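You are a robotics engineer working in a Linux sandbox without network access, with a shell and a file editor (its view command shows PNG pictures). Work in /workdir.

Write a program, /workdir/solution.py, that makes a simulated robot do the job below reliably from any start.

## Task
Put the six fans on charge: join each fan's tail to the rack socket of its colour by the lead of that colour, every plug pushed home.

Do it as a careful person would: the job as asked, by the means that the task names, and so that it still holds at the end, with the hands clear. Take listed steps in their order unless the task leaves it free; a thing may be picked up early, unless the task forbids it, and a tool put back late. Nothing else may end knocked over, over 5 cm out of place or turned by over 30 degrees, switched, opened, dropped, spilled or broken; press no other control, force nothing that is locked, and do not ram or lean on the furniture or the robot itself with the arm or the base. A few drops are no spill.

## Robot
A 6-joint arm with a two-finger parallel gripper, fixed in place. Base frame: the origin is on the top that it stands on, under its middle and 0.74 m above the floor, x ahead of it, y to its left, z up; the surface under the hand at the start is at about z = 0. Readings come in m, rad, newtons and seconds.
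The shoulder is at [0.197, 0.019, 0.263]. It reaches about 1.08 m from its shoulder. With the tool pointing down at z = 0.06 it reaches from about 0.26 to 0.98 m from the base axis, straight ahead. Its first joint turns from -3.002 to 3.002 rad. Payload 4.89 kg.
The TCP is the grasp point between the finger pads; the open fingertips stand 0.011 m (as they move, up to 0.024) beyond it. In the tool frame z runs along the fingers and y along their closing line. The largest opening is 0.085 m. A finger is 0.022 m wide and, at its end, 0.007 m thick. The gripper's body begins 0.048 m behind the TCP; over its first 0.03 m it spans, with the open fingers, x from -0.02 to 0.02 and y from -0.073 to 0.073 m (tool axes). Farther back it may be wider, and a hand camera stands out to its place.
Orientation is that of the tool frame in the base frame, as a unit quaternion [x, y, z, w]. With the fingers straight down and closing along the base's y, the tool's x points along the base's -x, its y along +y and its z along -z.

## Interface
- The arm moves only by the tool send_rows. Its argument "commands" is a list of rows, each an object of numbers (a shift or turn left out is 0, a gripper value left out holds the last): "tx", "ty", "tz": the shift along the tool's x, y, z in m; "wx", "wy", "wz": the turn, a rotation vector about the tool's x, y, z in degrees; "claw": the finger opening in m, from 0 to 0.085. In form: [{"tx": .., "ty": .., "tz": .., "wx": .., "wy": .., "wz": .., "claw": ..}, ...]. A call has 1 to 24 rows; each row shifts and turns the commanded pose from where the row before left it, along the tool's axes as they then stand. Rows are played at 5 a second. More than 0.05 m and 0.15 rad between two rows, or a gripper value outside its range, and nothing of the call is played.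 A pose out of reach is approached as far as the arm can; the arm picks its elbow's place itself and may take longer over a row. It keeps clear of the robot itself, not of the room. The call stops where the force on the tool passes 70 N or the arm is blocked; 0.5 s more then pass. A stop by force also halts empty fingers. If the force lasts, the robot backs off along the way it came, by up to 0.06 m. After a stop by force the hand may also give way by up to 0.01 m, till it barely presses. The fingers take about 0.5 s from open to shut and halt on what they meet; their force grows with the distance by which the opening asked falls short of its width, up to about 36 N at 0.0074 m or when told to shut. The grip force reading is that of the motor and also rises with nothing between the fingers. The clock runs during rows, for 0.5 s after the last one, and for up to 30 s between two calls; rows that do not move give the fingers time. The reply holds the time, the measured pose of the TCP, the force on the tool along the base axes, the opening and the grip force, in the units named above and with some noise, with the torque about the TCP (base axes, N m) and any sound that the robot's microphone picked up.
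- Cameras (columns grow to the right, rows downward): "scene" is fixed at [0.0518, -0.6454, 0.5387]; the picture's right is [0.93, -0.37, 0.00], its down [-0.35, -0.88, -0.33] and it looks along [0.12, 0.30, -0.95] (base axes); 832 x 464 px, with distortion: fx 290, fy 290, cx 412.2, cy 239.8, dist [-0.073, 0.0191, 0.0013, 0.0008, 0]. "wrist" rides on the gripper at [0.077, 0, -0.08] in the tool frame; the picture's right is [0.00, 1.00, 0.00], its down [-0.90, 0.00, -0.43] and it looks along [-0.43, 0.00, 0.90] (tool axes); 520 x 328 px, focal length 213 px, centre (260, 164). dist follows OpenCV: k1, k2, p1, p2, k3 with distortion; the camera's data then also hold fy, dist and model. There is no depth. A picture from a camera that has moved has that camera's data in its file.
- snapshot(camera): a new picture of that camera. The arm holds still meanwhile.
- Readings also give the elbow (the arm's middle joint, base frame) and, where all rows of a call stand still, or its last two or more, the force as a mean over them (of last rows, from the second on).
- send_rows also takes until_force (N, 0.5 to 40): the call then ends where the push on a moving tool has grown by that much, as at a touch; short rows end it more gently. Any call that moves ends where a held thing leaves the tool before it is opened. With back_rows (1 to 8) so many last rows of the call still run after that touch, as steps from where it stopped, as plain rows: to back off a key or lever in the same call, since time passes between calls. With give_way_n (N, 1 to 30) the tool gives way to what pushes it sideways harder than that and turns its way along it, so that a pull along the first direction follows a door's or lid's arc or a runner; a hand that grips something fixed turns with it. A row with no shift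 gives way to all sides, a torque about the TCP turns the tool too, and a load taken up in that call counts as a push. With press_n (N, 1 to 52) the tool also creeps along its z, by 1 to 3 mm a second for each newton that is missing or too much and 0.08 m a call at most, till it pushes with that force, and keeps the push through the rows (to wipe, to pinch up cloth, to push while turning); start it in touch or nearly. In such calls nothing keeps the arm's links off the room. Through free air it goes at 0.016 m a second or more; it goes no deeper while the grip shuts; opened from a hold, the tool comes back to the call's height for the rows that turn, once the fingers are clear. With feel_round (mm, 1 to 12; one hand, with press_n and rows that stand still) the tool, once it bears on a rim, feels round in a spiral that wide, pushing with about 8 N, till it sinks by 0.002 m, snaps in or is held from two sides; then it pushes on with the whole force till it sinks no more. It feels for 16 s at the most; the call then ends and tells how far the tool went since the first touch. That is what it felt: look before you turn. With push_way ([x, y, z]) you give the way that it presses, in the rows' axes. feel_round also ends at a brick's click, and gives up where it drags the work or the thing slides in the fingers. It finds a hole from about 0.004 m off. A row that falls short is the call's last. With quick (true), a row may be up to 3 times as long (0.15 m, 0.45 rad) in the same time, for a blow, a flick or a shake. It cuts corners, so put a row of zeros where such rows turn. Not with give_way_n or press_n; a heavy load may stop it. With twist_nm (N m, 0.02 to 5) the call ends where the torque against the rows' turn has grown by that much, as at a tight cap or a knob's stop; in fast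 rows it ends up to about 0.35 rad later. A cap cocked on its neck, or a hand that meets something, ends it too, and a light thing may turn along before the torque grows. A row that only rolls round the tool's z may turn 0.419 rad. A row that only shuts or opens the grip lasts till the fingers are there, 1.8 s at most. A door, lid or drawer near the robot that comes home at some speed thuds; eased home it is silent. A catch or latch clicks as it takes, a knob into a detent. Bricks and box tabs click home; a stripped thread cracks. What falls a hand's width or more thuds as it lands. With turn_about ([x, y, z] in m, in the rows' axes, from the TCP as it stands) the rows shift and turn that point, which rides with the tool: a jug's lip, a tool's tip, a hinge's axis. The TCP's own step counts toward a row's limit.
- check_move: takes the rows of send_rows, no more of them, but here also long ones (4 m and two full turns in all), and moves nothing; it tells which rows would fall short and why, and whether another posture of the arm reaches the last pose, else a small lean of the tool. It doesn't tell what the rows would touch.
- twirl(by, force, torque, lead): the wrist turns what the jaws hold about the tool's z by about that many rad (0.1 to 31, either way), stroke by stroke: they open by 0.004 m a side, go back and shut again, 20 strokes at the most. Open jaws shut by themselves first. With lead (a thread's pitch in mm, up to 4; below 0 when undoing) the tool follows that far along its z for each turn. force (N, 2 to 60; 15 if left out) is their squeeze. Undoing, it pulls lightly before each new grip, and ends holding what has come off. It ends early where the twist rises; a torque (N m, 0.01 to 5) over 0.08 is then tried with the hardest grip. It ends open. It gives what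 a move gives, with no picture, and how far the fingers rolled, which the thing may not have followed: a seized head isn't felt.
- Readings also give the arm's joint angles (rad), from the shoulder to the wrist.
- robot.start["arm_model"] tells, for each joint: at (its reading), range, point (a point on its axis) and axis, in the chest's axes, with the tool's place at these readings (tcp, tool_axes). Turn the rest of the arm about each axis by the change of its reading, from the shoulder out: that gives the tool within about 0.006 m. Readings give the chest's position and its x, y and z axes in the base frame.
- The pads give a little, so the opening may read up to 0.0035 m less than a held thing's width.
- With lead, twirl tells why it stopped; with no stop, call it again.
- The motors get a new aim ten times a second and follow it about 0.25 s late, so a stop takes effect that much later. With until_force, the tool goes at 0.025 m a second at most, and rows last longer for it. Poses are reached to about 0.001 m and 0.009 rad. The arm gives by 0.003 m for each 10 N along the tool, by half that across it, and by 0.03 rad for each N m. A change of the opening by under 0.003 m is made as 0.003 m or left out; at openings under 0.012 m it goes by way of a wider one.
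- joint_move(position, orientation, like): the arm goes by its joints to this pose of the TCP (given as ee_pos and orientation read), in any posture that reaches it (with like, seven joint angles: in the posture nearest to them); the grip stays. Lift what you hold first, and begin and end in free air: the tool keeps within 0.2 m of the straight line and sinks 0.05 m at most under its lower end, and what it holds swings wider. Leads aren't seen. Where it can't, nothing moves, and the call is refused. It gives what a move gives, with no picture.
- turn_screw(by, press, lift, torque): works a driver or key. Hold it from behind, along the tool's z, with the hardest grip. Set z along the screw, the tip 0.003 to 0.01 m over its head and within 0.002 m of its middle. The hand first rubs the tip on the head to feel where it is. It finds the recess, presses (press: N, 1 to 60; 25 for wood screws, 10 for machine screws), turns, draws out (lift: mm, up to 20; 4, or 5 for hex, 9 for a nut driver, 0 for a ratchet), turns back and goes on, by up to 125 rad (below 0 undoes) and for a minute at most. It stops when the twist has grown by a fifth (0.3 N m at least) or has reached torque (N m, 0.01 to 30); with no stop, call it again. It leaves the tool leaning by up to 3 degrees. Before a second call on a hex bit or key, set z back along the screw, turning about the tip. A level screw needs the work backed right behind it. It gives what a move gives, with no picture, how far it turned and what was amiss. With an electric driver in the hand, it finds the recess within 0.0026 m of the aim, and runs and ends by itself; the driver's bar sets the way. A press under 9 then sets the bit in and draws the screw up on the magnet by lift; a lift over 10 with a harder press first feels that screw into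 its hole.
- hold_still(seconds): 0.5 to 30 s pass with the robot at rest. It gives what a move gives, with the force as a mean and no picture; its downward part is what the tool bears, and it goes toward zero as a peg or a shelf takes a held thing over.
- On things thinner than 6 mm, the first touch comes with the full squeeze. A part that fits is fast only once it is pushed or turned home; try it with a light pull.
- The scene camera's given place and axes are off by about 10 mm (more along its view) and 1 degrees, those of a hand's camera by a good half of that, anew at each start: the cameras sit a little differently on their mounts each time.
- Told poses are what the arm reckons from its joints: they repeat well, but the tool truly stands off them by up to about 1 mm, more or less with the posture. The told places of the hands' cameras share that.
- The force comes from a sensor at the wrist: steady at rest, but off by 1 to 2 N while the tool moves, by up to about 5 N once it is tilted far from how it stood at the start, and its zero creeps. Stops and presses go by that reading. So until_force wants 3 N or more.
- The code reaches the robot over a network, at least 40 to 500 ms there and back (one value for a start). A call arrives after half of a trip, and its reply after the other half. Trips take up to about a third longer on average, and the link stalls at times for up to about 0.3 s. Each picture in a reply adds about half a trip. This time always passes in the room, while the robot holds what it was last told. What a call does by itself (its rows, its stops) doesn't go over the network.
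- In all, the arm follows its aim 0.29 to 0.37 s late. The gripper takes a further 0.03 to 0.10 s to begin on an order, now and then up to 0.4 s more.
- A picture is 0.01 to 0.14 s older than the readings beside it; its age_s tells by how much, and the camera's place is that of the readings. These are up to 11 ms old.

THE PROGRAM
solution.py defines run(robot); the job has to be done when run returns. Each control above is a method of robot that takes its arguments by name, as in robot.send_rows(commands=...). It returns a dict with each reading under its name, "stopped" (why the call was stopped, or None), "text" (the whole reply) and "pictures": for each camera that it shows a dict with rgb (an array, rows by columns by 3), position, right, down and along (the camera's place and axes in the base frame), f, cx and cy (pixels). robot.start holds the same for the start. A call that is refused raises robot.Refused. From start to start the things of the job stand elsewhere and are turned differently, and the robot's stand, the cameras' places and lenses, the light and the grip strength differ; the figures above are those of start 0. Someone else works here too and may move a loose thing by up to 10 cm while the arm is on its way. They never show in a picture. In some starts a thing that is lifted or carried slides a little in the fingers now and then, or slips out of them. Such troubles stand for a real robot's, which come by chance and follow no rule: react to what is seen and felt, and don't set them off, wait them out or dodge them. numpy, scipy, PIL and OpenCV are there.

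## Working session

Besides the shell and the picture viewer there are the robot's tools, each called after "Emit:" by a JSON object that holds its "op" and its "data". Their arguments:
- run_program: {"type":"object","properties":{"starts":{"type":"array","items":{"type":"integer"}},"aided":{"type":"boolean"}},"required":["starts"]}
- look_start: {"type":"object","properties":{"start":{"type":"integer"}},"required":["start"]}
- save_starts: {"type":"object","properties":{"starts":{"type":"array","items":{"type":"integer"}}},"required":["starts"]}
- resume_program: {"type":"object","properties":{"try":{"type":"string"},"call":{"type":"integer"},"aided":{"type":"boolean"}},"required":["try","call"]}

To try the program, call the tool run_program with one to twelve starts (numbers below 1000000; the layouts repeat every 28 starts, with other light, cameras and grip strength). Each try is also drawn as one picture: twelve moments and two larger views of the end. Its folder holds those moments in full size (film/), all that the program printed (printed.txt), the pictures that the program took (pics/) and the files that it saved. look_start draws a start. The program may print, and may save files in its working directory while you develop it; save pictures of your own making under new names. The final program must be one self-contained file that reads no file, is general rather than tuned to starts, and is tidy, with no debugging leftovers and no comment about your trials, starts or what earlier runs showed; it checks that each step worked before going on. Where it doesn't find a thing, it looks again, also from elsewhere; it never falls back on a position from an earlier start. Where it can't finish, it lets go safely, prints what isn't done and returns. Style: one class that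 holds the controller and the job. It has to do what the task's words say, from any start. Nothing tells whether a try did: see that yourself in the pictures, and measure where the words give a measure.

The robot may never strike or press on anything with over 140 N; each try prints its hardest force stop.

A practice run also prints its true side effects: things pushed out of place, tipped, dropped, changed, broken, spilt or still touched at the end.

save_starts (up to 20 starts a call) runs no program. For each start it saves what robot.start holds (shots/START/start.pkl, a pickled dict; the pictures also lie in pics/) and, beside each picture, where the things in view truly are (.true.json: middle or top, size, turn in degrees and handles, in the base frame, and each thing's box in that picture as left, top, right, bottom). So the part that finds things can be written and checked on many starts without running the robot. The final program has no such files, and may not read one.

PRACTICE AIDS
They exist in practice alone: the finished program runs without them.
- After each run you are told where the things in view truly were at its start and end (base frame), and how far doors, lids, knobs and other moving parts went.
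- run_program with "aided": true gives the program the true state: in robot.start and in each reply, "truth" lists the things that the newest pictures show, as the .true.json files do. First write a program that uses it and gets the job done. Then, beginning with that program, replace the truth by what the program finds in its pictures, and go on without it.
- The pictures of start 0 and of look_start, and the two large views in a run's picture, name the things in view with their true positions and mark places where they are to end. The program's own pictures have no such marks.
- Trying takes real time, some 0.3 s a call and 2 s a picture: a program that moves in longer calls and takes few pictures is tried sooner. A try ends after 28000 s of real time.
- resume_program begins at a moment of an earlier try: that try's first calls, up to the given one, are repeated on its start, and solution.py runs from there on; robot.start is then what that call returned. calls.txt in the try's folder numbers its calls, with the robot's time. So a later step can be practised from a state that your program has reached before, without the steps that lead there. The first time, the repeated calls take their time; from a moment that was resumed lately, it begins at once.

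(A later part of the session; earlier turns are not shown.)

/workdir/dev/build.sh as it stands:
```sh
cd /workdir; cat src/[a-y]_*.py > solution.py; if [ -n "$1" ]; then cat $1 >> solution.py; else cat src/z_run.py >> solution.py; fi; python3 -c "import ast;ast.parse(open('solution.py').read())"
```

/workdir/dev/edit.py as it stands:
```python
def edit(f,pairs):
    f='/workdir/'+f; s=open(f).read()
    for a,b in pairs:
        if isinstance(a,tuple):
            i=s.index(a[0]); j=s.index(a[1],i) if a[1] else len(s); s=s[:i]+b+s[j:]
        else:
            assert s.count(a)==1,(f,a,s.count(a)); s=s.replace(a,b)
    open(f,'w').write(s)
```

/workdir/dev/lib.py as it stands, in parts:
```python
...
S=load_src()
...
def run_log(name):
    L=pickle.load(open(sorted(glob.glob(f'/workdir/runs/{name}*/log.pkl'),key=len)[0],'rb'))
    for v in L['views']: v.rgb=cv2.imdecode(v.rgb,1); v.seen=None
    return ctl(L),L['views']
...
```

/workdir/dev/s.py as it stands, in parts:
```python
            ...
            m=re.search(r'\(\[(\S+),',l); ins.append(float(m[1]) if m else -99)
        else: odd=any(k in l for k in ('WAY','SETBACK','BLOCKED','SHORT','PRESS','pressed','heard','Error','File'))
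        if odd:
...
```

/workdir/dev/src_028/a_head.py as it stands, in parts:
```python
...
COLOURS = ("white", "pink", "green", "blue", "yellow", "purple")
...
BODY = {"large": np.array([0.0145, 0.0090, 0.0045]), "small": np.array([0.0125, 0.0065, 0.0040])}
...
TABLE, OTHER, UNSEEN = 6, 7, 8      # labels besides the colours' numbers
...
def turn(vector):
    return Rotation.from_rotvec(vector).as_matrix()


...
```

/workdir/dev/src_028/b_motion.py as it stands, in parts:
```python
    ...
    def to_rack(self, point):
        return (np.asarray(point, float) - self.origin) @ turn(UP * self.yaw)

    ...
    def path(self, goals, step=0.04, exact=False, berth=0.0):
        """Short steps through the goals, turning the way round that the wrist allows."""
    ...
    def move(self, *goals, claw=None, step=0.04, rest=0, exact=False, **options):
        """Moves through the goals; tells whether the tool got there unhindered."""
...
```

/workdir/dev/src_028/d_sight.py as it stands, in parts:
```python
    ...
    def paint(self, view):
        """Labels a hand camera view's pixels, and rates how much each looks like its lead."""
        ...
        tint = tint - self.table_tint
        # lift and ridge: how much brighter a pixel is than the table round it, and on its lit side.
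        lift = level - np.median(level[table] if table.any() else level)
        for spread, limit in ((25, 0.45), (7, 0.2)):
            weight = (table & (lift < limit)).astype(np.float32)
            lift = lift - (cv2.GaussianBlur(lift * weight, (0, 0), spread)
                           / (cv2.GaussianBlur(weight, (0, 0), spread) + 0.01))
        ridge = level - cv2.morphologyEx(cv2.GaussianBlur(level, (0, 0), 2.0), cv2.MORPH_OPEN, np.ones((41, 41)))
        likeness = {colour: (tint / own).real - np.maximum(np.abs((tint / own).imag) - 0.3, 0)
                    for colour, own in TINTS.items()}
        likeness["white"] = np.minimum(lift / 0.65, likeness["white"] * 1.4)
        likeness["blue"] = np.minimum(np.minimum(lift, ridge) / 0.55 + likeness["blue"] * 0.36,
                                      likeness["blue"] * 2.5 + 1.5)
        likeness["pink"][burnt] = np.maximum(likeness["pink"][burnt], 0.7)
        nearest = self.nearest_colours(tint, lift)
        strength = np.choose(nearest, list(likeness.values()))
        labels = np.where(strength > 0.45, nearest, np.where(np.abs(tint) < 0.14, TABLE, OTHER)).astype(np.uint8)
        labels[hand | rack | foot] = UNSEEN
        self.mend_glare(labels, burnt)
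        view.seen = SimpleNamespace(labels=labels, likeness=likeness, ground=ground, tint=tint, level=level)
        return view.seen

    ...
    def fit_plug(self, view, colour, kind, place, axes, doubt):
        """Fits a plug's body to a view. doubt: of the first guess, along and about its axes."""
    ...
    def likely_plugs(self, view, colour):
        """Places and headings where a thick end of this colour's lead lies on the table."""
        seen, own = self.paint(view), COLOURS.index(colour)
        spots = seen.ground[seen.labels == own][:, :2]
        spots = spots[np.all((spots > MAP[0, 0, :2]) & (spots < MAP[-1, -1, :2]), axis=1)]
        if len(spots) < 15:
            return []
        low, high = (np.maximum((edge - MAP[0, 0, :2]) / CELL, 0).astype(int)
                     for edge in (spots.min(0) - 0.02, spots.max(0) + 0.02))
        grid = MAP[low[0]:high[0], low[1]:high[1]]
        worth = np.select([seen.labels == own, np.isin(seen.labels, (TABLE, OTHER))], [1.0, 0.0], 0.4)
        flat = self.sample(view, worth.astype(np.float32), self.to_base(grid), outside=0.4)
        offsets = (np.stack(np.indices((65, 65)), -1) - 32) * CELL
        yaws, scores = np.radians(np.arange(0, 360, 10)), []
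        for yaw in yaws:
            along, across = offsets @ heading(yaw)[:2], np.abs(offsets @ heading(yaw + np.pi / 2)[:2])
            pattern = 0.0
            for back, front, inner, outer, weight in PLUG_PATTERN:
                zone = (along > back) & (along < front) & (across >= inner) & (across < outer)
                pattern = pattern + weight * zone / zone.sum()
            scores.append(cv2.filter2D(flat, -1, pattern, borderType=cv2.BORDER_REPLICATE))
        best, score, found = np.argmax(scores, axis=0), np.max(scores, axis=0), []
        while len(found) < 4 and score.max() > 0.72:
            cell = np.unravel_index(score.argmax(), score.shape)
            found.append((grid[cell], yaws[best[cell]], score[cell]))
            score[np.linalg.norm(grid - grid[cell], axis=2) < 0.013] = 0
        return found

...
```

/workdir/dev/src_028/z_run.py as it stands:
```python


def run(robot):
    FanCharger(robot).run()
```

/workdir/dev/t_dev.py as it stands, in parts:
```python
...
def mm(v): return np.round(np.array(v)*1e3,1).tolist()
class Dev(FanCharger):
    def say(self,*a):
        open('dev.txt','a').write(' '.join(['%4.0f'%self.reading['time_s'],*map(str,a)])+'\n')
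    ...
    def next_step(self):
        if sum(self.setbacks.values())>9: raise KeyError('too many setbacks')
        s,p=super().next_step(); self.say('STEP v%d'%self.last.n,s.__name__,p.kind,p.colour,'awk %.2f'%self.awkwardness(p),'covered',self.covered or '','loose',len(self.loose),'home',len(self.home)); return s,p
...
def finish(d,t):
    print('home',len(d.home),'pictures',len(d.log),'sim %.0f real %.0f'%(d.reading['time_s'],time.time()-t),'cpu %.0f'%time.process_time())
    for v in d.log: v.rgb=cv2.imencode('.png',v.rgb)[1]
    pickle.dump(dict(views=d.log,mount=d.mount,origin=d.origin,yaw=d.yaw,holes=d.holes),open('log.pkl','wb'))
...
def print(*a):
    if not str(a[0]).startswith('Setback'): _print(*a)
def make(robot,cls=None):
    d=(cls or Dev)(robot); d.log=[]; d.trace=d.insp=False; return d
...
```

View /workdir/dev/a.png

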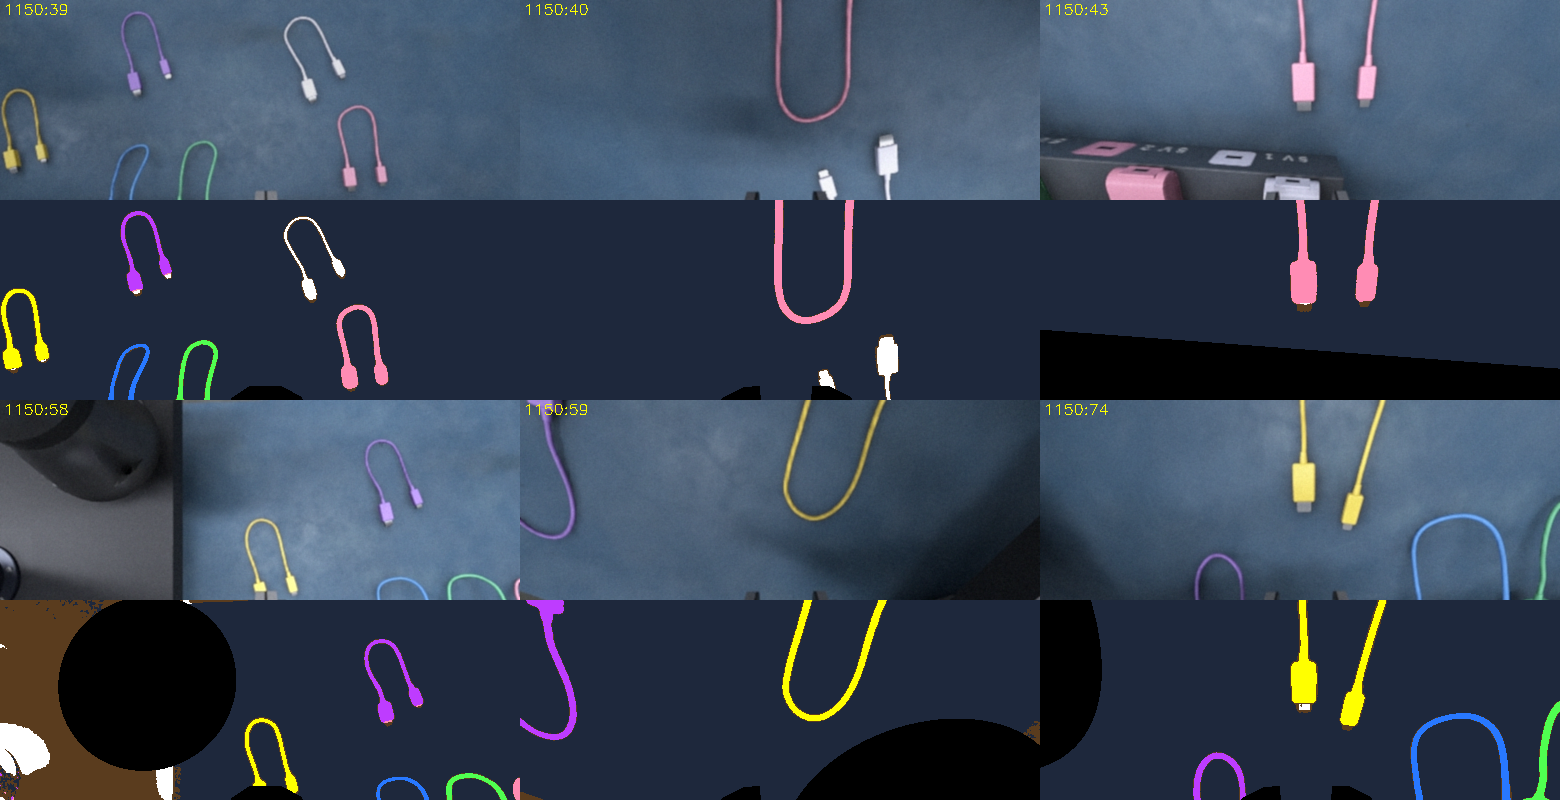

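```bash
cd /workdir/dev; cat > cand.py <<'E'
from lib import *
d,V=run_log(sys.argv[1])
for a in sys.argv[2:]:
    i,c=a.split(':'); v=V[int(i)]; d.home=v.home; s=d.paint(v); L=s.likeness[c][s.labels==S.COLOURS.index(c)]
    print(a,'likeness',np.percentile(L,[10,50,90]).round(2))
    for place,yaw,score in d.likely_plugs(v,c):
        out=[]
        for kind in S.BODY:
            for roll in (0,np.pi/2):
                p=d.fit_plug(v,c,kind,np.r_[place[:2],S.BODY[kind][1 if roll else 2]],S.turn(S.UP*yaw)@S.turn((roll,0,0)),(0.005, 0.005, 0.001, 0.2, 0.05, 0.3) if not roll else (0.005, 0.001, 0.005, 0.3, 0.3, 0.05))
                out.append(p and round(float(p.misfit),2))
        print('  ',(place[:2]*1e3).round(),round(np.degrees(yaw)),round(float(score),2),out)
E
python3 cand.py 028_start1150 39:pink 39:yellow 39:purple 40:pink 58:yellow
```

```text
39:pink likeness [0.57 0.94 1.12]
   [-67. 385.] 10 1.33 [0.22, 0.22, 0.18, 0.2]
   [-147.  318.] 190 1.23 [1.01, 0.51, 0.66, 0.41]
   [-162.  374.] 190 1.23 [0.74, 0.55, 0.69, 0.44]
   [-148.  377.] 180 1.22 [0.48, 0.33, 0.53, 0.32]
39:yellow likeness [0.54 0.87 1.19]
   [-116. -196.] 10 1.33 [0.18, 0.25, 0.14, 0.15]
   [-105. -253.] 0 1.22 [0.15, 0.24, 0.2, 0.22]
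   [-129. -199.] 10 1.2 [0.32, 0.37, 0.32, 0.4]
   [-207. -216.] 200 1.19 [0.77, 0.93, 0.68, 0.75]
39:purple likeness [0.53 0.75 0.97]
   [-262.   20.] 20 1.33 [0.16, 0.23, 0.13, 0.19]
   [-238.  -35.] 10 1.3 [0.12, 0.27, 0.27, 0.28]
   [-251.  -38.] 10 1.17 [0.25, 0.4, 0.3, 0.4]
   [-275.   16.] 20 1.17 [0.37, 0.43, 0.29, 0.37]
40:pink likeness [0.61 1.08 1.23]
   [-149.  378.] 180 1.06 [0.47, 0.8, 1.01, 0.37]
   [-162.  375.] 190 1.05 [0.51, 0.86, 1.19, 0.58]
   [-148.  320.] 190 1.05 [1.81, 0.5, 1.0, 0.51]
   [-175.  331.] 290 1.02 [1.44, 0.63, 0.94, 0.59]
58:yellow likeness [0.53 0.74 0.93]
   [-118. -193.] 20 1.3 [0.19, 0.17, 0.14, 0.18]
   [-125. -251.] 20 1.16 [0.92, 0.81, 0.79, 0.74]
   [-129. -200.] 10 1.14 [0.39, 0.49, 0.47, 0.53]
   [-209. -219.] 200 1.11 [1.11, 0.57, 0.66, 0.48]
```

```bash
cd /workdir && python3 - <<'E'
import sys; sys.path.insert(0,'dev')
from edit import edit
edit('src/d_sight.py',[
("likeness=likeness, ground=ground, tint=tint, level=level)","likeness=likeness, ground=ground,\n                                    tint=tint, level=level, lift=lift)"),
("""        worth = np.select([seen.labels == own, np.isin(seen.labels, (TABLE, OTHER))], [1.0, 0.0], 0.4)
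""","""        lit = np.clip(2.0 * seen.lift / max(np.percentile(seen.lift[seen.labels == own], 80), 0.1) - 0.4, 0.0, 1.0)
        worth = np.select([seen.labels == own, np.isin(seen.labels, (TABLE, OTHER))], [lit, 0.0], 0.4)
"""),
("len(found) < 4 and score.max() > 0.72","len(found) < 5 and score.max() > 0.7")])
E
cd dev; python3 cand.py 028_start1150 39:pink 39:yellow 40:pink 58:yellow;  python3 cand.py 023_start3 10:green; time python3 bench.py new3 028_start1150 027_start528 026_start58 023_start20 026_start147 027_start266 023_start3 026_start234 | cut -c1-200
```

```text
39:pink likeness [0.57 0.94 1.12]
   [-62. 333.] 10 1.34 [0.17, 0.17, 0.29, 0.3]
   [-68. 385.] 10 1.32 [0.22, 0.22, 0.18, 0.19]
   [-75. 330.] 200 1.06 [0.44, 0.51, 0.44, 0.52]
   [-81. 383.] 10 1.0 [0.4, 0.4, 0.38, 0.41]
   [-55. 386.] 10 0.81 [0.21, 0.19, 0.22, 0.23]
39:yellow likeness [0.54 0.87 1.19]
   [-101. -249.] 10 1.31 [0.13, 0.19, 0.23, 0.21]
   [-113. -197.] 10 1.25 [0.17, 0.25, 0.14, 0.15]
   [-113. -254.] 0 1.12 [0.18, 0.29, 0.25, 0.29]
   [-126. -200.] 200 1.03 [0.44, 0.48, 0.5, 0.41]
   [-126. -253.] 170 0.85 [0.98, 1.04, 1.0, 0.76]
40:pink likeness [0.61 1.08 1.23]
   [-150.  379.] 180 0.7 [1.51, 0.74, 0.77, 0.4]
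58:yellow likeness [0.53 0.74 0.93]
   [-116. -193.] 20 1.25 [0.19, 0.17, 0.14, 0.16]
   [-128. -198.] 200 1.0 [0.59, 0.79, 0.6, 0.8]
   [-103. -193.] 10 0.91 [0.12, 0.13, 0.15, 0.19]
   [-122. -249.] 20 0.85 [0.84, 0.73, 0.73, 0.66]
   [-109. -249.] 10 0.78 [0.34, 0.51, 0.26, 0.39]
10:green likeness [0.55 0.77 1.06]
   [-124.  107.] 0 1.32 [0.2, 0.23, 0.18, 0.16]
   [-137.  107.] 190 1.0 [0.46, 0.59, 0.52, 0.63]
   [-132.   49.] 350 0.95 [0.38, 0.41, 0.66, 0.65]
   [-144.   54.] 160 0.85 [0.46, 0.47, 0.69, 0.71]
   [-119.   47.] 350 0.76 [0.38, 0.42, 0.68, 0.69]
close
 white  n  54 missed  0 wrong  0 othercolour  0 phantom  0 med [0.5 0.5 0.4] p98 [1.6 1.5 2.5] cost p50/98 [0.11 0.21] []
 pink   n  64 missed  0 wrong  0 othercolour  0 phantom  2 med [0.7 0.7 0.4] p98 [1.5 1.6 2.3] cost p50/98 [0.11 0.19] []
 green  n  59 missed  0 wrong  0 othercolour  0 phantom  0 med [0.6 0.6 0.5] p98 [2.1 1.7 1.9] cost p50/98 [0.1  0.13] []
 blue   n  62 missed  0 wrong  2 othercolour  0 phantom  2 med [0.7 0.5 0.5] p98 [1.8 1.8 3.1] cost p50/98 [0.08 0.22] ['266:12', '266:12']
 yellow n  54 missed  0 wrong  0 othercolour  0 phantom  0 med [0.7 0.5 0.6] p98 [1.9 1.5 2.9] cost p50/98 [0.09 0.13] []
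 purple n   0 missed  0 wrong  0 othercolour  0 phantom  0 med [0. 0. 0.] p98 [0. 0. 0.] cost p50/98 [0. 0.] []
survey
 white  n 115 missed  0 wrong  1 othercolour  0 phantom 10 med [0.7 1.  1.1] p98 [2.1 3.3 3.7] cost p50/98 [0.22 0.38] ['528:14']
 pink   n 118 missed  1 wrong  0 othercolour  0 phantom  3 med [0.9 0.6 1.2] p98 [2.9 2.7 5.9] cost p50/98 [0.18 0.3 ] ['20:71']
 green  n 224 missed  0 wrong  1 othercolour  0 phantom  0 med [0.7 0.6 0.9] p98 [2.7 5.1 3.1] cost p50/98 [0.2  0.38] ['3:42']
 blue   n 183 missed  0 wrong  0 othercolour  0 phantom 10 med [0.8 0.7 0.9] p98 [3.6 2.8 6.4] cost p50/98 [0.17 0.25] []
 yellow n 153 missed  0 wrong  0 othercolour  0 phantom  4 med [0.6 0.5 0.8] p98 [2.6 2.1 7. ] cost p50/98 [0.18 0.22] []
 purple n   0 missed  0 wrong  0 othercolour  0 phantom  0 med [0. 0. 0.] p98 [0. 0. 0.] cost p50/98 [0. 0.] []
real	4m38.778s
user	8m29.603s
sys	0m0.684s
```

```bash
cd /workdir; sed -i 's/if sum(self.setbacks.values())>9:/if sum(self.setbacks.values())>14:/' dev/t_dev.py && cat > dev/t_drop.py <<'E'
class Drop(Dev):
    drops=0
    def carry(self,*goals,**o):
        if self.drops<4 and not self.trace and self.rng.random()<0.09:
            self.drops+=1
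            poses=self.path(goals,o.get('step',0.04),o.get('exact',False))
            self.move(*poses[:max(1,int(len(poses)*self.rng.random()))],exact=True,step=0.05)
            self.say('DROP',self.held.kind,self.held.colour,mm(self.to_rack(self.aim)))
            self.move(claw=self.held.gap+0.012,rest=2); self.move(claw=0.0,rest=3)
            goals=()
        super().carry(*goals,**o)
def run(robot):
    d=make(robot,Drop); t=time.time(); d.rng=np.random.default_rng(int(robot.start['pictures']['wrist']['rgb'].sum()))
    try: d.run()
    except Exception: d.say(traceback.format_exc()); print(traceback.format_exc()[-600:])
    finish(d,t)
E
sed -i "s/('WAY','SETBACK'/('DROP','SETBACK'/" dev/s.py
cat dev/t_dev.py dev/t_drop.py > /tmp/tail.py; bash dev/build.sh /tmp/tail.py
```

```text
(no output)
```

Emit:
{"op": "run_program", "data": {"starts": [1300,1301,1302,1305,1311,1314,1316,1323], "aided": true}}

```text
start 1300: the program ran to its end; ended at 893 s after 643 calls; force stops 0; side effects: none; picture: runs/029_start1300/film.png
truly, at the start (base frame, m): white lead middle [0.353, -0.158, 0.002]; small white plug middle [0.402, -0.096, 0.004], turned -57.0 degrees; large white plug middle [0.431, -0.141, 0.005], turned -57.0 degrees; pink lead middle [0.291, -0.021, 0.002]; small pink plug middle [0.342, 0.04, 0.004], turned -59.0 degrees; large pink plug middle [0.369, -0.005, 0.005], turned -58.0 degrees; green lead middle [0.546, -0.289, 0.002]; small green plug middle [0.601, -0.232, 0.004], turned -63.0 degrees; large green plug middle [0.624, -0.28, 0.005], turned -63.0 degrees; blue lead middle [0.476, -0.227, 0.002]; small blue plug middle [0.51, -0.156, 0.004], turned -45.0 degrees; large blue plug middle [0.547, -0.194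, 0.005], turned -45.0 degrees; yellow lead middle [0.705, -0.439, 0.002]; small yellow plug middle [0.738, -0.366, 0.004], turned -43.0 degrees; large yellow plug middle [0.776, -0.403, 0.005], turned -43.0 degrees; purple lead middle [0.576, -0.406, 0.002]
truly, at the end (base frame, m): white lead middle [0.353, -0.041, 0.035]; small white plug middle [0.385, 0.031, 0.061], turned -45.0 degrees; large white plug middle [0.422, -0.007, 0.026], turned -44.0 degrees; pink lead middle [0.428, -0.113, 0.034]; small pink plug middle [0.463, -0.047, 0.06], turned -47.0 degrees; large pink plug middle [0.5, -0.085, 0.027], turned -44.0 degrees; green lead middle [0.506, -0.191, 0.029]; small green plug middle [0.541, -0.125, 0.06], turned -45.0 degrees; large green plug middle [0.578, -0.163, 0.027], turned -45.0 degrees; blue lead middle [0.547, -0.328, 0.006]; small blue plug middle [0.551, -0.253, 0.005], turned -173.0 degrees; large blue plug middle [0.573, -0.269, 0.005], turned 140.0 degrees; yellow lead middle [0.661, -0.347, 0.027]; small yellow plug middle [0.696, -0.28, 0.06], turned -45.0 degrees; large yellow plug middle [0.733, -0.319, 0.027], turned -45.0 degrees; purple lead middle [0.739, -0.425, 0.029]
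Traceback (most recent call last):
  File "solution.py", line 1322, in run
    try: d.run()
         ~~~~~^^
  File "solution.py", line 1210, in run
    checked = self.work()
  File "solution.py", line 1195, in work
    step, plug = self.next_step()
                 ~~~~~~~~~~~~~~^^
  File "solution.py", line 1259, in next_step
    if sum(self.setbacks.values())>14: raise KeyError('too many setbacks')
                                       ^^^^^^^^^^^^^^^^^^^^^^^^^^^^^^^^^^^
KeyError: 'too many setbacks'

home 10 pictures 129 sim 893 real 912 cpu 89

start 1301: the program ran to its end; ended at 989 s after 645 calls; force stops 0; side effects: none; picture: runs/029_start1301/film.png
truly, at the start (base frame, m): white lead middle [0.7, -0.11, 0.003]; small white plug middle [0.719, -0.187, 0.004], turned 175.0 degrees; large white plug middle [0.667, -0.181, 0.005], turned 174.0 degrees; pink lead middle [0.82, -0.183, 0.002]; small pink plug middle [0.832, -0.261, 0.004], turned 170.0 degrees; large pink plug middle [0.78, -0.251, 0.005], turned 170.0 degrees; green lead middle [0.508, -0.155, 0.002]; small green plug middle [0.511, -0.234, 0.004], turned 163.0 degrees; large green plug middle [0.46, -0.218, 0.005], turned 163.0 degrees; blue lead middle [0.653, -0.188, 0.002]; small blue plug middle [0.682, -0.262, 0.004], turned -178.0 degrees; large blue plug middle [0.629, -0.264, 0.005], turned -178.0 degrees; yellow lead middle [0.306, -0.091, 0.003]; small yellow plug middle [0.338, -0.164, 0.005], turned -176.0 degrees; large yellow plug middle [0.284, -0.167, 0.005], turned -175.0 degrees; purple lead middle [0.332, -0.147, 0.002]
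truly, at the end (base frame, m): white lead middle [0.807, -0.222, 0.024]; small white plug middle [0.829, -0.291, 0.06], turned -179.0 degrees; large white plug middle [0.776, -0.291, 0.026], turned -179.0 degrees; pink lead middle [0.695, -0.222, 0.026]; small pink plug middle [0.719, -0.293, 0.06], turned -179.0 degrees; large pink plug middle [0.666, -0.293, 0.026], turned -179.0 degrees; green lead middle [0.588, -0.231, 0.038]; small green plug middle [0.609, -0.295, 0.06], turned 1.0 degrees; large green plug middle [0.556, -0.295, 0.027], turned 1.0 degrees; blue lead middle [0.475, -0.225, 0.027]; small blue plug middle [0.499, -0.296, 0.06], turned -179.0 degrees; large blue plug middle [0.446, -0.297, 0.026], turned -179.0 degrees; yellow lead middle [0.368, -0.23, 0.023]; small yellow plug middle [0.389, -0.299, 0.06], turned 180.0 degrees; large yellow plug middle [0.336, -0.299, 0.026], turned -179.0 degrees; purple lead middle [0.255, -0.229, 0.029]
All six fans are on charge.
home 12 pictures 123 sim 989 real 1037 cpu 87

start 1302: the program ran to its end; ended at 755 s after 494 calls; force stops 0; side effects: none; picture: runs/029_start1302/film.png
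truly, at the start (base frame, m): white lead middle [0.145, -0.365, 0.002]; small white plug middle [0.222, -0.345, 0.004], turned -95.0 degrees; large white plug middle [0.217, -0.398, 0.005], turned -95.0 degrees; pink lead middle [0.123, -0.286, 0.002]; small pink plug middle [0.197, -0.257, 0.004], turned -88.0 degrees; large pink plug middle [0.198, -0.31, 0.005], turned -87.0 degrees; green lead middle [0.144, -0.603, 0.002]; small green plug middle [0.211, -0.561, 0.004], turned -77.0 degrees; large green plug middle [0.222, -0.612, 0.005], turned -77.0 degrees; blue lead middle [0.139, -0.471, 0.002]; small blue plug middle [0.215, -0.45, 0.004], turned -94.0 degrees; large blue plug middle [0.211, -0.503, 0.005], turned -94.0 degrees; yellow lead middle [0.172, -0.822, 0.002]; small yellow plug middle [0.251, -0.834, 0.004], turned -118.0 degrees; large yellow plug middle [0.225, -0.881, 0.005], turned -118.0 degrees; purple lead middle [0.179, -0.722, 0.002]
truly, at the end (base frame, m): white lead middle [0.216, -0.296, 0.028]; small white plug middle [0.287, -0.272, 0.06], turned -89.0 degrees; large white plug middle [0.288, -0.325, 0.026], turned -89.0 degrees; pink lead middle [0.219, -0.406, 0.026]; small pink plug middle [0.29, -0.382, 0.06], turned -89.0 degrees; large pink plug middle [0.29, -0.435, 0.027], turned -88.0 degrees; green lead middle [0.221, -0.516, 0.028]; small green plug middle [0.292, -0.492, 0.06], turned -89.0 degrees; large green plug middle [0.293, -0.545, 0.027], turned -89.0 degrees; blue lead middle [0.224, -0.626, 0.027]; small blue plug middle [0.295, -0.602, 0.06], turned -89.0 degrees; large blue plug middle [0.296, -0.655, 0.026], turned -89.0 degrees; yellow lead middle [0.226, -0.736, 0.029]; small yellow plug middle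 [0.298, -0.712, 0.06], turned -89.0 degrees; large yellow plug middle [0.298, -0.765, 0.026], turned -89.0 degrees; purple lead middle [0.23, -0.846, 0.026]
All six fans are on charge.
home 12 pictures 95 sim 755 real 815 cpu 65

start 1305: the program ran to its end; ended at 656 s after 414 calls; force stops 0; side effects: none; picture: runs/029_start1305/film.png
truly, at the start (base frame, m): white lead middle [0.196, 0.381, 0.002]; small white plug middle [0.125, 0.415, 0.004], turned 45.0 degrees; large white plug middle [0.163, 0.452, 0.005], turned 45.0 degrees; pink lead middle [0.06, 0.291, 0.002]; small pink plug middle [0.001, 0.344, 0.004], turned 29.0 degrees; large pink plug middle [0.048, 0.369, 0.005], turned 29.0 degrees; green lead middle [0.321, 0.494, 0.003]; small green plug middle [0.264, 0.534, 0.005], turned 29.0 degrees; large green plug middle [0.3, 0.578, 0.005], turned 25.0 degrees; blue lead middle [0.258, 0.47, 0.002]; small blue plug middle [0.179, 0.488, 0.004], turned 57.0 degrees; large blue plug middle [0.211, 0.532, 0.005], turned 58.0 degrees; yellow lead middle [0.494, 0.675, 0.002]; small yellow plug middle [0.417, 0.697, 0.004], turned 55.0 degrees; large yellow plug middle [0.448, 0.74, 0.005], turned 55.0 degrees; purple lead middle [0.394, 0.613, 0.002]
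truly, at the end (base frame, m): white lead middle [0.029, 0.355, 0.026]; small white plug middle [-0.036, 0.391, 0.06], turned 44.0 degrees; large white plug middle [0.004, 0.427, 0.027], turned 44.0 degrees; pink lead middle [0.11, 0.431, 0.027]; small pink plug middle [0.044, 0.467, 0.06], turned 44.0 degrees; large pink plug middle [0.083, 0.503, 0.026], turned 44.0 degrees; green lead middle [0.189, 0.506, 0.027]; small green plug middle [0.124, 0.543, 0.06], turned 44.0 degrees; large green plug middle [0.163, 0.579, 0.026], turned 44.0 degrees; blue lead middle [0.27, 0.582, 0.029]; small blue plug middle [0.204, 0.619, 0.06], turned 44.0 degrees; large blue plug middle [0.243, 0.655, 0.026], turned 44.0 degrees; yellow lead middle [0.349, 0.658, 0.027]; small yellow plug middle [0.284, 0.695, 0.06], turned 43.0 degrees; large yellow plug middle [0.323, 0.731, 0.026], turned 44.0 degrees; purple lead middle [0.43, 0.733, 0.029]
All six fans are on charge.
home 12 pictures 81 sim 656 real 688 cpu 53

start 1311: the program ran to its end; ended at 621 s after 481 calls; force stops 0; side effects: none; picture: runs/029_start1311/film.png
truly, at the start (base frame, m): white lead middle [0.292, 0.422, 0.002]; small white plug middle [0.223, 0.384, 0.004], turned 100.0 degrees; large white plug middle [0.214, 0.436, 0.005], turned 100.0 degrees; pink lead middle [0.298, 0.323, 0.002]; small pink plug middle [0.235, 0.275, 0.004], turned 108.0 degrees; large pink plug middle [0.219, 0.325, 0.005], turned 108.0 degrees; green lead middle [0.267, 0.601, 0.002]; small green plug middle [0.19, 0.582, 0.004], turned 85.0 degrees; large green plug middle [0.195, 0.634, 0.005], turned 85.0 degrees; blue lead middle [0.26, 0.525, 0.002]; small blue plug middle [0.187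, 0.494, 0.004], turned 94.0 degrees; large blue plug middle [0.184, 0.547, 0.005], turned 94.0 degrees; yellow lead middle [0.305, 0.815, 0.002]; small yellow plug middle [0.237, 0.774, 0.004], turned 102.0 degrees; large yellow plug middle [0.227, 0.826, 0.005], turned 102.0 degrees; purple lead middle [0.238, 0.727, 0.002]
truly, at the end (base frame, m): white lead middle [0.181, 0.256, 0.027]; small white plug middle [0.109, 0.234, 0.06], turned 90.0 degrees; large white plug middle [0.111, 0.287, 0.027], turned 90.0 degrees; pink lead middle [0.183, 0.367, 0.03]; small pink plug middle [0.11, 0.344, 0.06], turned 90.0 degrees; large pink plug middle [0.111, 0.397, 0.026], turned 90.0 degrees; green lead middle [0.183, 0.477, 0.029]; small green plug middle [0.111, 0.454, 0.06], turned 88.0 degrees; large green plug middle [0.112, 0.507, 0.027], turned 90.0 degrees; blue lead middle [0.264, 0.445, 0.002]; small blue plug middle [0.196, 0.476, 0.004], turned 45.0 degrees; large blue plug middle [0.21, 0.494, 0.005], turned 70.0 degrees; yellow lead middle [0.362, 0.807, 0.023]; small yellow plug middle [0.327, 0.739, 0.007], turned -9.0 degrees; large yellow plug middle [0.32, 0.756, 0.015], turned -123.0 degrees; purple lead middle [0.185, 0.806, 0.03]
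Traceback (most recent call last):
  File "solution.py", line 1322, in run
    try: d.run()
         ~~~~~^^
  File "solution.py", line 1210, in run
    checked = self.work()
  File "solution.py", line 1195, in work
    step, plug = self.next_step()
                 ~~~~~~~~~~~~~~^^
  File "solution.py", line 1259, in next_step
    if sum(self.setbacks.values())>14: raise KeyError('too many setbacks')
                                       ^^^^^^^^^^^^^^^^^^^^^^^^^^^^^^^^^^^
KeyError: 'too many setbacks'

home 8 pictures 100 sim 621 real 629 cpu 73

start 1314: the program ran to its end; ended at 858 s after 509 calls; force stops 0; side effects: none; picture: runs/029_start1314/film.png
truly, at the start (base frame, m): white lead middle [0.754, -0.131, 0.002]; small white plug middle [0.75, -0.21, 0.004], turned 158.0 degrees; large white plug middle [0.701, -0.19, 0.005], turned 158.0 degrees; pink lead middle [0.83, -0.179, 0.002]; small pink plug middle [0.852, -0.255, 0.004], turned 178.0 degrees; large pink plug middle [0.799, -0.252, 0.005], turned 178.0 degrees; green lead middle [0.477, -0.135, 0.003]; small green plug middle [0.501, -0.209, 0.005], turned 179.0 degrees; large green plug middle [0.454, -0.21, 0.005], turned -178.0 degrees; blue lead middle [0.533, -0.155, 0.004]; small blue plug middle [0.597, -0.202, 0.004], turned -145.0 degrees; large blue plug middle [0.553, -0.231, 0.005], turned -145.0 degrees; yellow lead middle [0.314, -0.102, 0.002]; small yellow plug middle [0.328, -0.18, 0.004], turned 172.0 degrees; large yellow plug middle [0.276, -0.172, 0.005], turned 172.0 degrees; purple lead middle [0.391, -0.193, 0.002]
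truly, at the end (base frame, m): white lead middle [0.809, -0.232, 0.026]; small white plug middle [0.829, -0.301, 0.061], turned 179.0 degrees; large white plug middle [0.776, -0.3, 0.027], turned 180.0 degrees; pink lead middle [0.697, -0.228, 0.029]; small pink plug middle [0.719, -0.3, 0.06], turned 179.0 degrees; large pink plug middle [0.666, -0.299, 0.026], turned 179.0 degrees; green lead middle [0.588, -0.228, 0.025]; small green plug middle [0.609, -0.299, 0.06], turned 179.0 degrees; large green plug middle [0.555, -0.297, 0.027], turned -179.0 degrees; blue lead middle [0.477, -0.225, 0.029]; small blue plug middle [0.499, -0.298, 0.06], turned 179.0 degrees; large blue plug middle [0.446, -0.296, 0.026], turned 179.0 degrees; yellow lead middle [0.367, -0.225, 0.026]; small yellow plug middle [0.389, -0.296, 0.06], turned 179.0 degrees; large yellow plug middle [0.336, -0.295, 0.026], turned 180.0 degrees; purple lead middle [0.257, -0.222, 0.028]
All six fans are on charge.
home 12 pictures 97 sim 858 real 876 cpu 62

start 1316: the program ran to its end; ended at 744 s after 463 calls; force stops 0; side effects: none; picture: runs/029_start1316/film.png
truly, at the start (base frame, m): white lead middle [0.19, -0.413, 0.002]; small white plug middle [0.26, -0.376, 0.004], turned -81.0 degrees; large white plug middle [0.268, -0.428, 0.005], turned -81.0 degrees; pink lead middle [0.153, -0.26, 0.002]; small pink plug middle [0.228, -0.234, 0.004], turned -90.0 degrees; large pink plug middle [0.227, -0.287, 0.005], turned -90.0 degrees; green lead middle [0.174, -0.566, 0.002]; small green plug middle [0.253, -0.561, 0.004], turned -105.0 degrees; large green plug middle [0.239, -0.612, 0.005], turned -105.0 degrees; blue lead middle [0.185, -0.498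, 0.002]; small blue plug middle [0.257, -0.467, 0.004], turned -86.0 degrees; large blue plug middle [0.261, -0.52, 0.005], turned -86.0 degrees; yellow lead middle [0.158, -0.871, 0.002]; small yellow plug middle [0.231, -0.841, 0.004], turned -86.0 degrees; large yellow plug middle [0.234, -0.894, 0.005], turned -86.0 degrees; purple lead middle [0.122, -0.734, 0.002]
truly, at the end (base frame, m): white lead middle [0.226, -0.253, 0.027]; small white plug middle [0.298, -0.23, 0.06], turned -89.0 degrees; large white plug middle [0.297, -0.283, 0.027], turned -89.0 degrees; pink lead middle [0.227, -0.364, 0.028]; small pink plug middle [0.299, -0.34, 0.06], turned -89.0 degrees; large pink plug middle [0.299, -0.393, 0.026], turned -89.0 degrees; green lead middle [0.228, -0.473, 0.028]; small green plug middle [0.3, -0.45, 0.06], turned -89.0 degrees; large green plug middle [0.3, -0.503, 0.026], turned -89.0 degrees; blue lead middle [0.23, -0.584, 0.027]; small blue plug middle [0.301, -0.56, 0.06], turned -89.0 degrees; large blue plug middle [0.301, -0.613, 0.027], turned -89.0 degrees; yellow lead middle [0.231, -0.694, 0.029]; small yellow plug middle [0.303, -0.67, 0.06], turned -89.0 degrees; large yellow plug middle [0.303, -0.723, 0.027], turned -89.0 degrees; purple lead middle [0.232, -0.804, 0.029]
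All six fans are on charge.
home 12 pictures 92 sim 744 real 770 cpu 53

start 1323: the program ran to its end; ended at 902 s after 682 calls; force stops 0; side effects: none; picture: runs/029_start1323/film.png
truly, at the start (base frame, m): white lead middle [0.223, 0.364, 0.002]; small white plug middle [0.149, 0.336, 0.004], turned 92.0 degrees; large white plug middle [0.148, 0.389, 0.005], turned 92.0 degrees; pink lead middle [0.31, 0.318, 0.002]; small pink plug middle [0.25, 0.266, 0.004], turned 112.0 degrees; large pink plug middle [0.231, 0.316, 0.005], turned 112.0 degrees; green lead middle [0.224, 0.603, 0.006]; small green plug middle [0.149, 0.576, 0.004], turned 81.0 degrees; large green plug middle [0.158, 0.628, 0.005], turned 81.0 degrees; blue lead middle [0.252, 0.469, 0.002]; small blue plug middle [0.173, 0.459, 0.004], turned 78.0 degrees; large blue plug middle [0.185, 0.511, 0.005], turned 78.0 degrees; yellow lead middle [0.24, 0.813, 0.002]; small yellow plug middle [0.161, 0.809, 0.004], turned 75.0 degrees; large yellow plug middle [0.176, 0.859, 0.005], turned 75.0 degrees; purple lead middle [0.291, 0.654, 0.003]
truly, at the end (base frame, m): white lead middle [0.108, 0.202, 0.053]; small white plug middle [0.094, 0.19, 0.061], turned -92.0 degrees; large white plug middle [0.096, 0.243, 0.026], turned -93.0 degrees; pink lead middle [0.169, 0.322, 0.029]; small pink plug middle [0.096, 0.3, 0.06], turned 89.0 degrees; large pink plug middle [0.098, 0.353, 0.026], turned 89.0 degrees; green lead middle [0.168, 0.442, 0.028]; small green plug middle [0.099, 0.41, 0.06], turned 89.0 degrees; large green plug middle [0.101, 0.463, 0.026], turned 89.0 degrees; blue lead middle [0.118, 0.458, 0.032]; small blue plug middle [0.107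, 0.544, 0.009], turned -6.0 degrees; large blue plug middle [0.154, 0.507, 0.013], turned -4.0 degrees; yellow lead middle [0.176, 0.651, 0.03]; small yellow plug middle [0.104, 0.63, 0.061], turned 89.0 degrees; large yellow plug middle [0.106, 0.683, 0.027], turned 89.0 degrees; purple lead middle [0.179, 0.761, 0.03]
Traceback (most recent call last):
  File "solution.py", line 1322, in run
    try: d.run()
         ~~~~~^^
  File "solution.py", line 1210, in run
    checked = self.work()
  File "solution.py", line 1195, in work
    step, plug = self.next_step()
                 ~~~~~~~~~~~~~~^^
  File "solution.py", line 1259, in next_step
    if sum(self.setbacks.values())>14: raise KeyError('too many setbacks')
                                       ^^^^^^^^^^^^^^^^^^^^^^^^^^^^^^^^^^^
KeyError: 'too many setbacks'

home 10 pictures 115 sim 902 real 947 cpu 74
```

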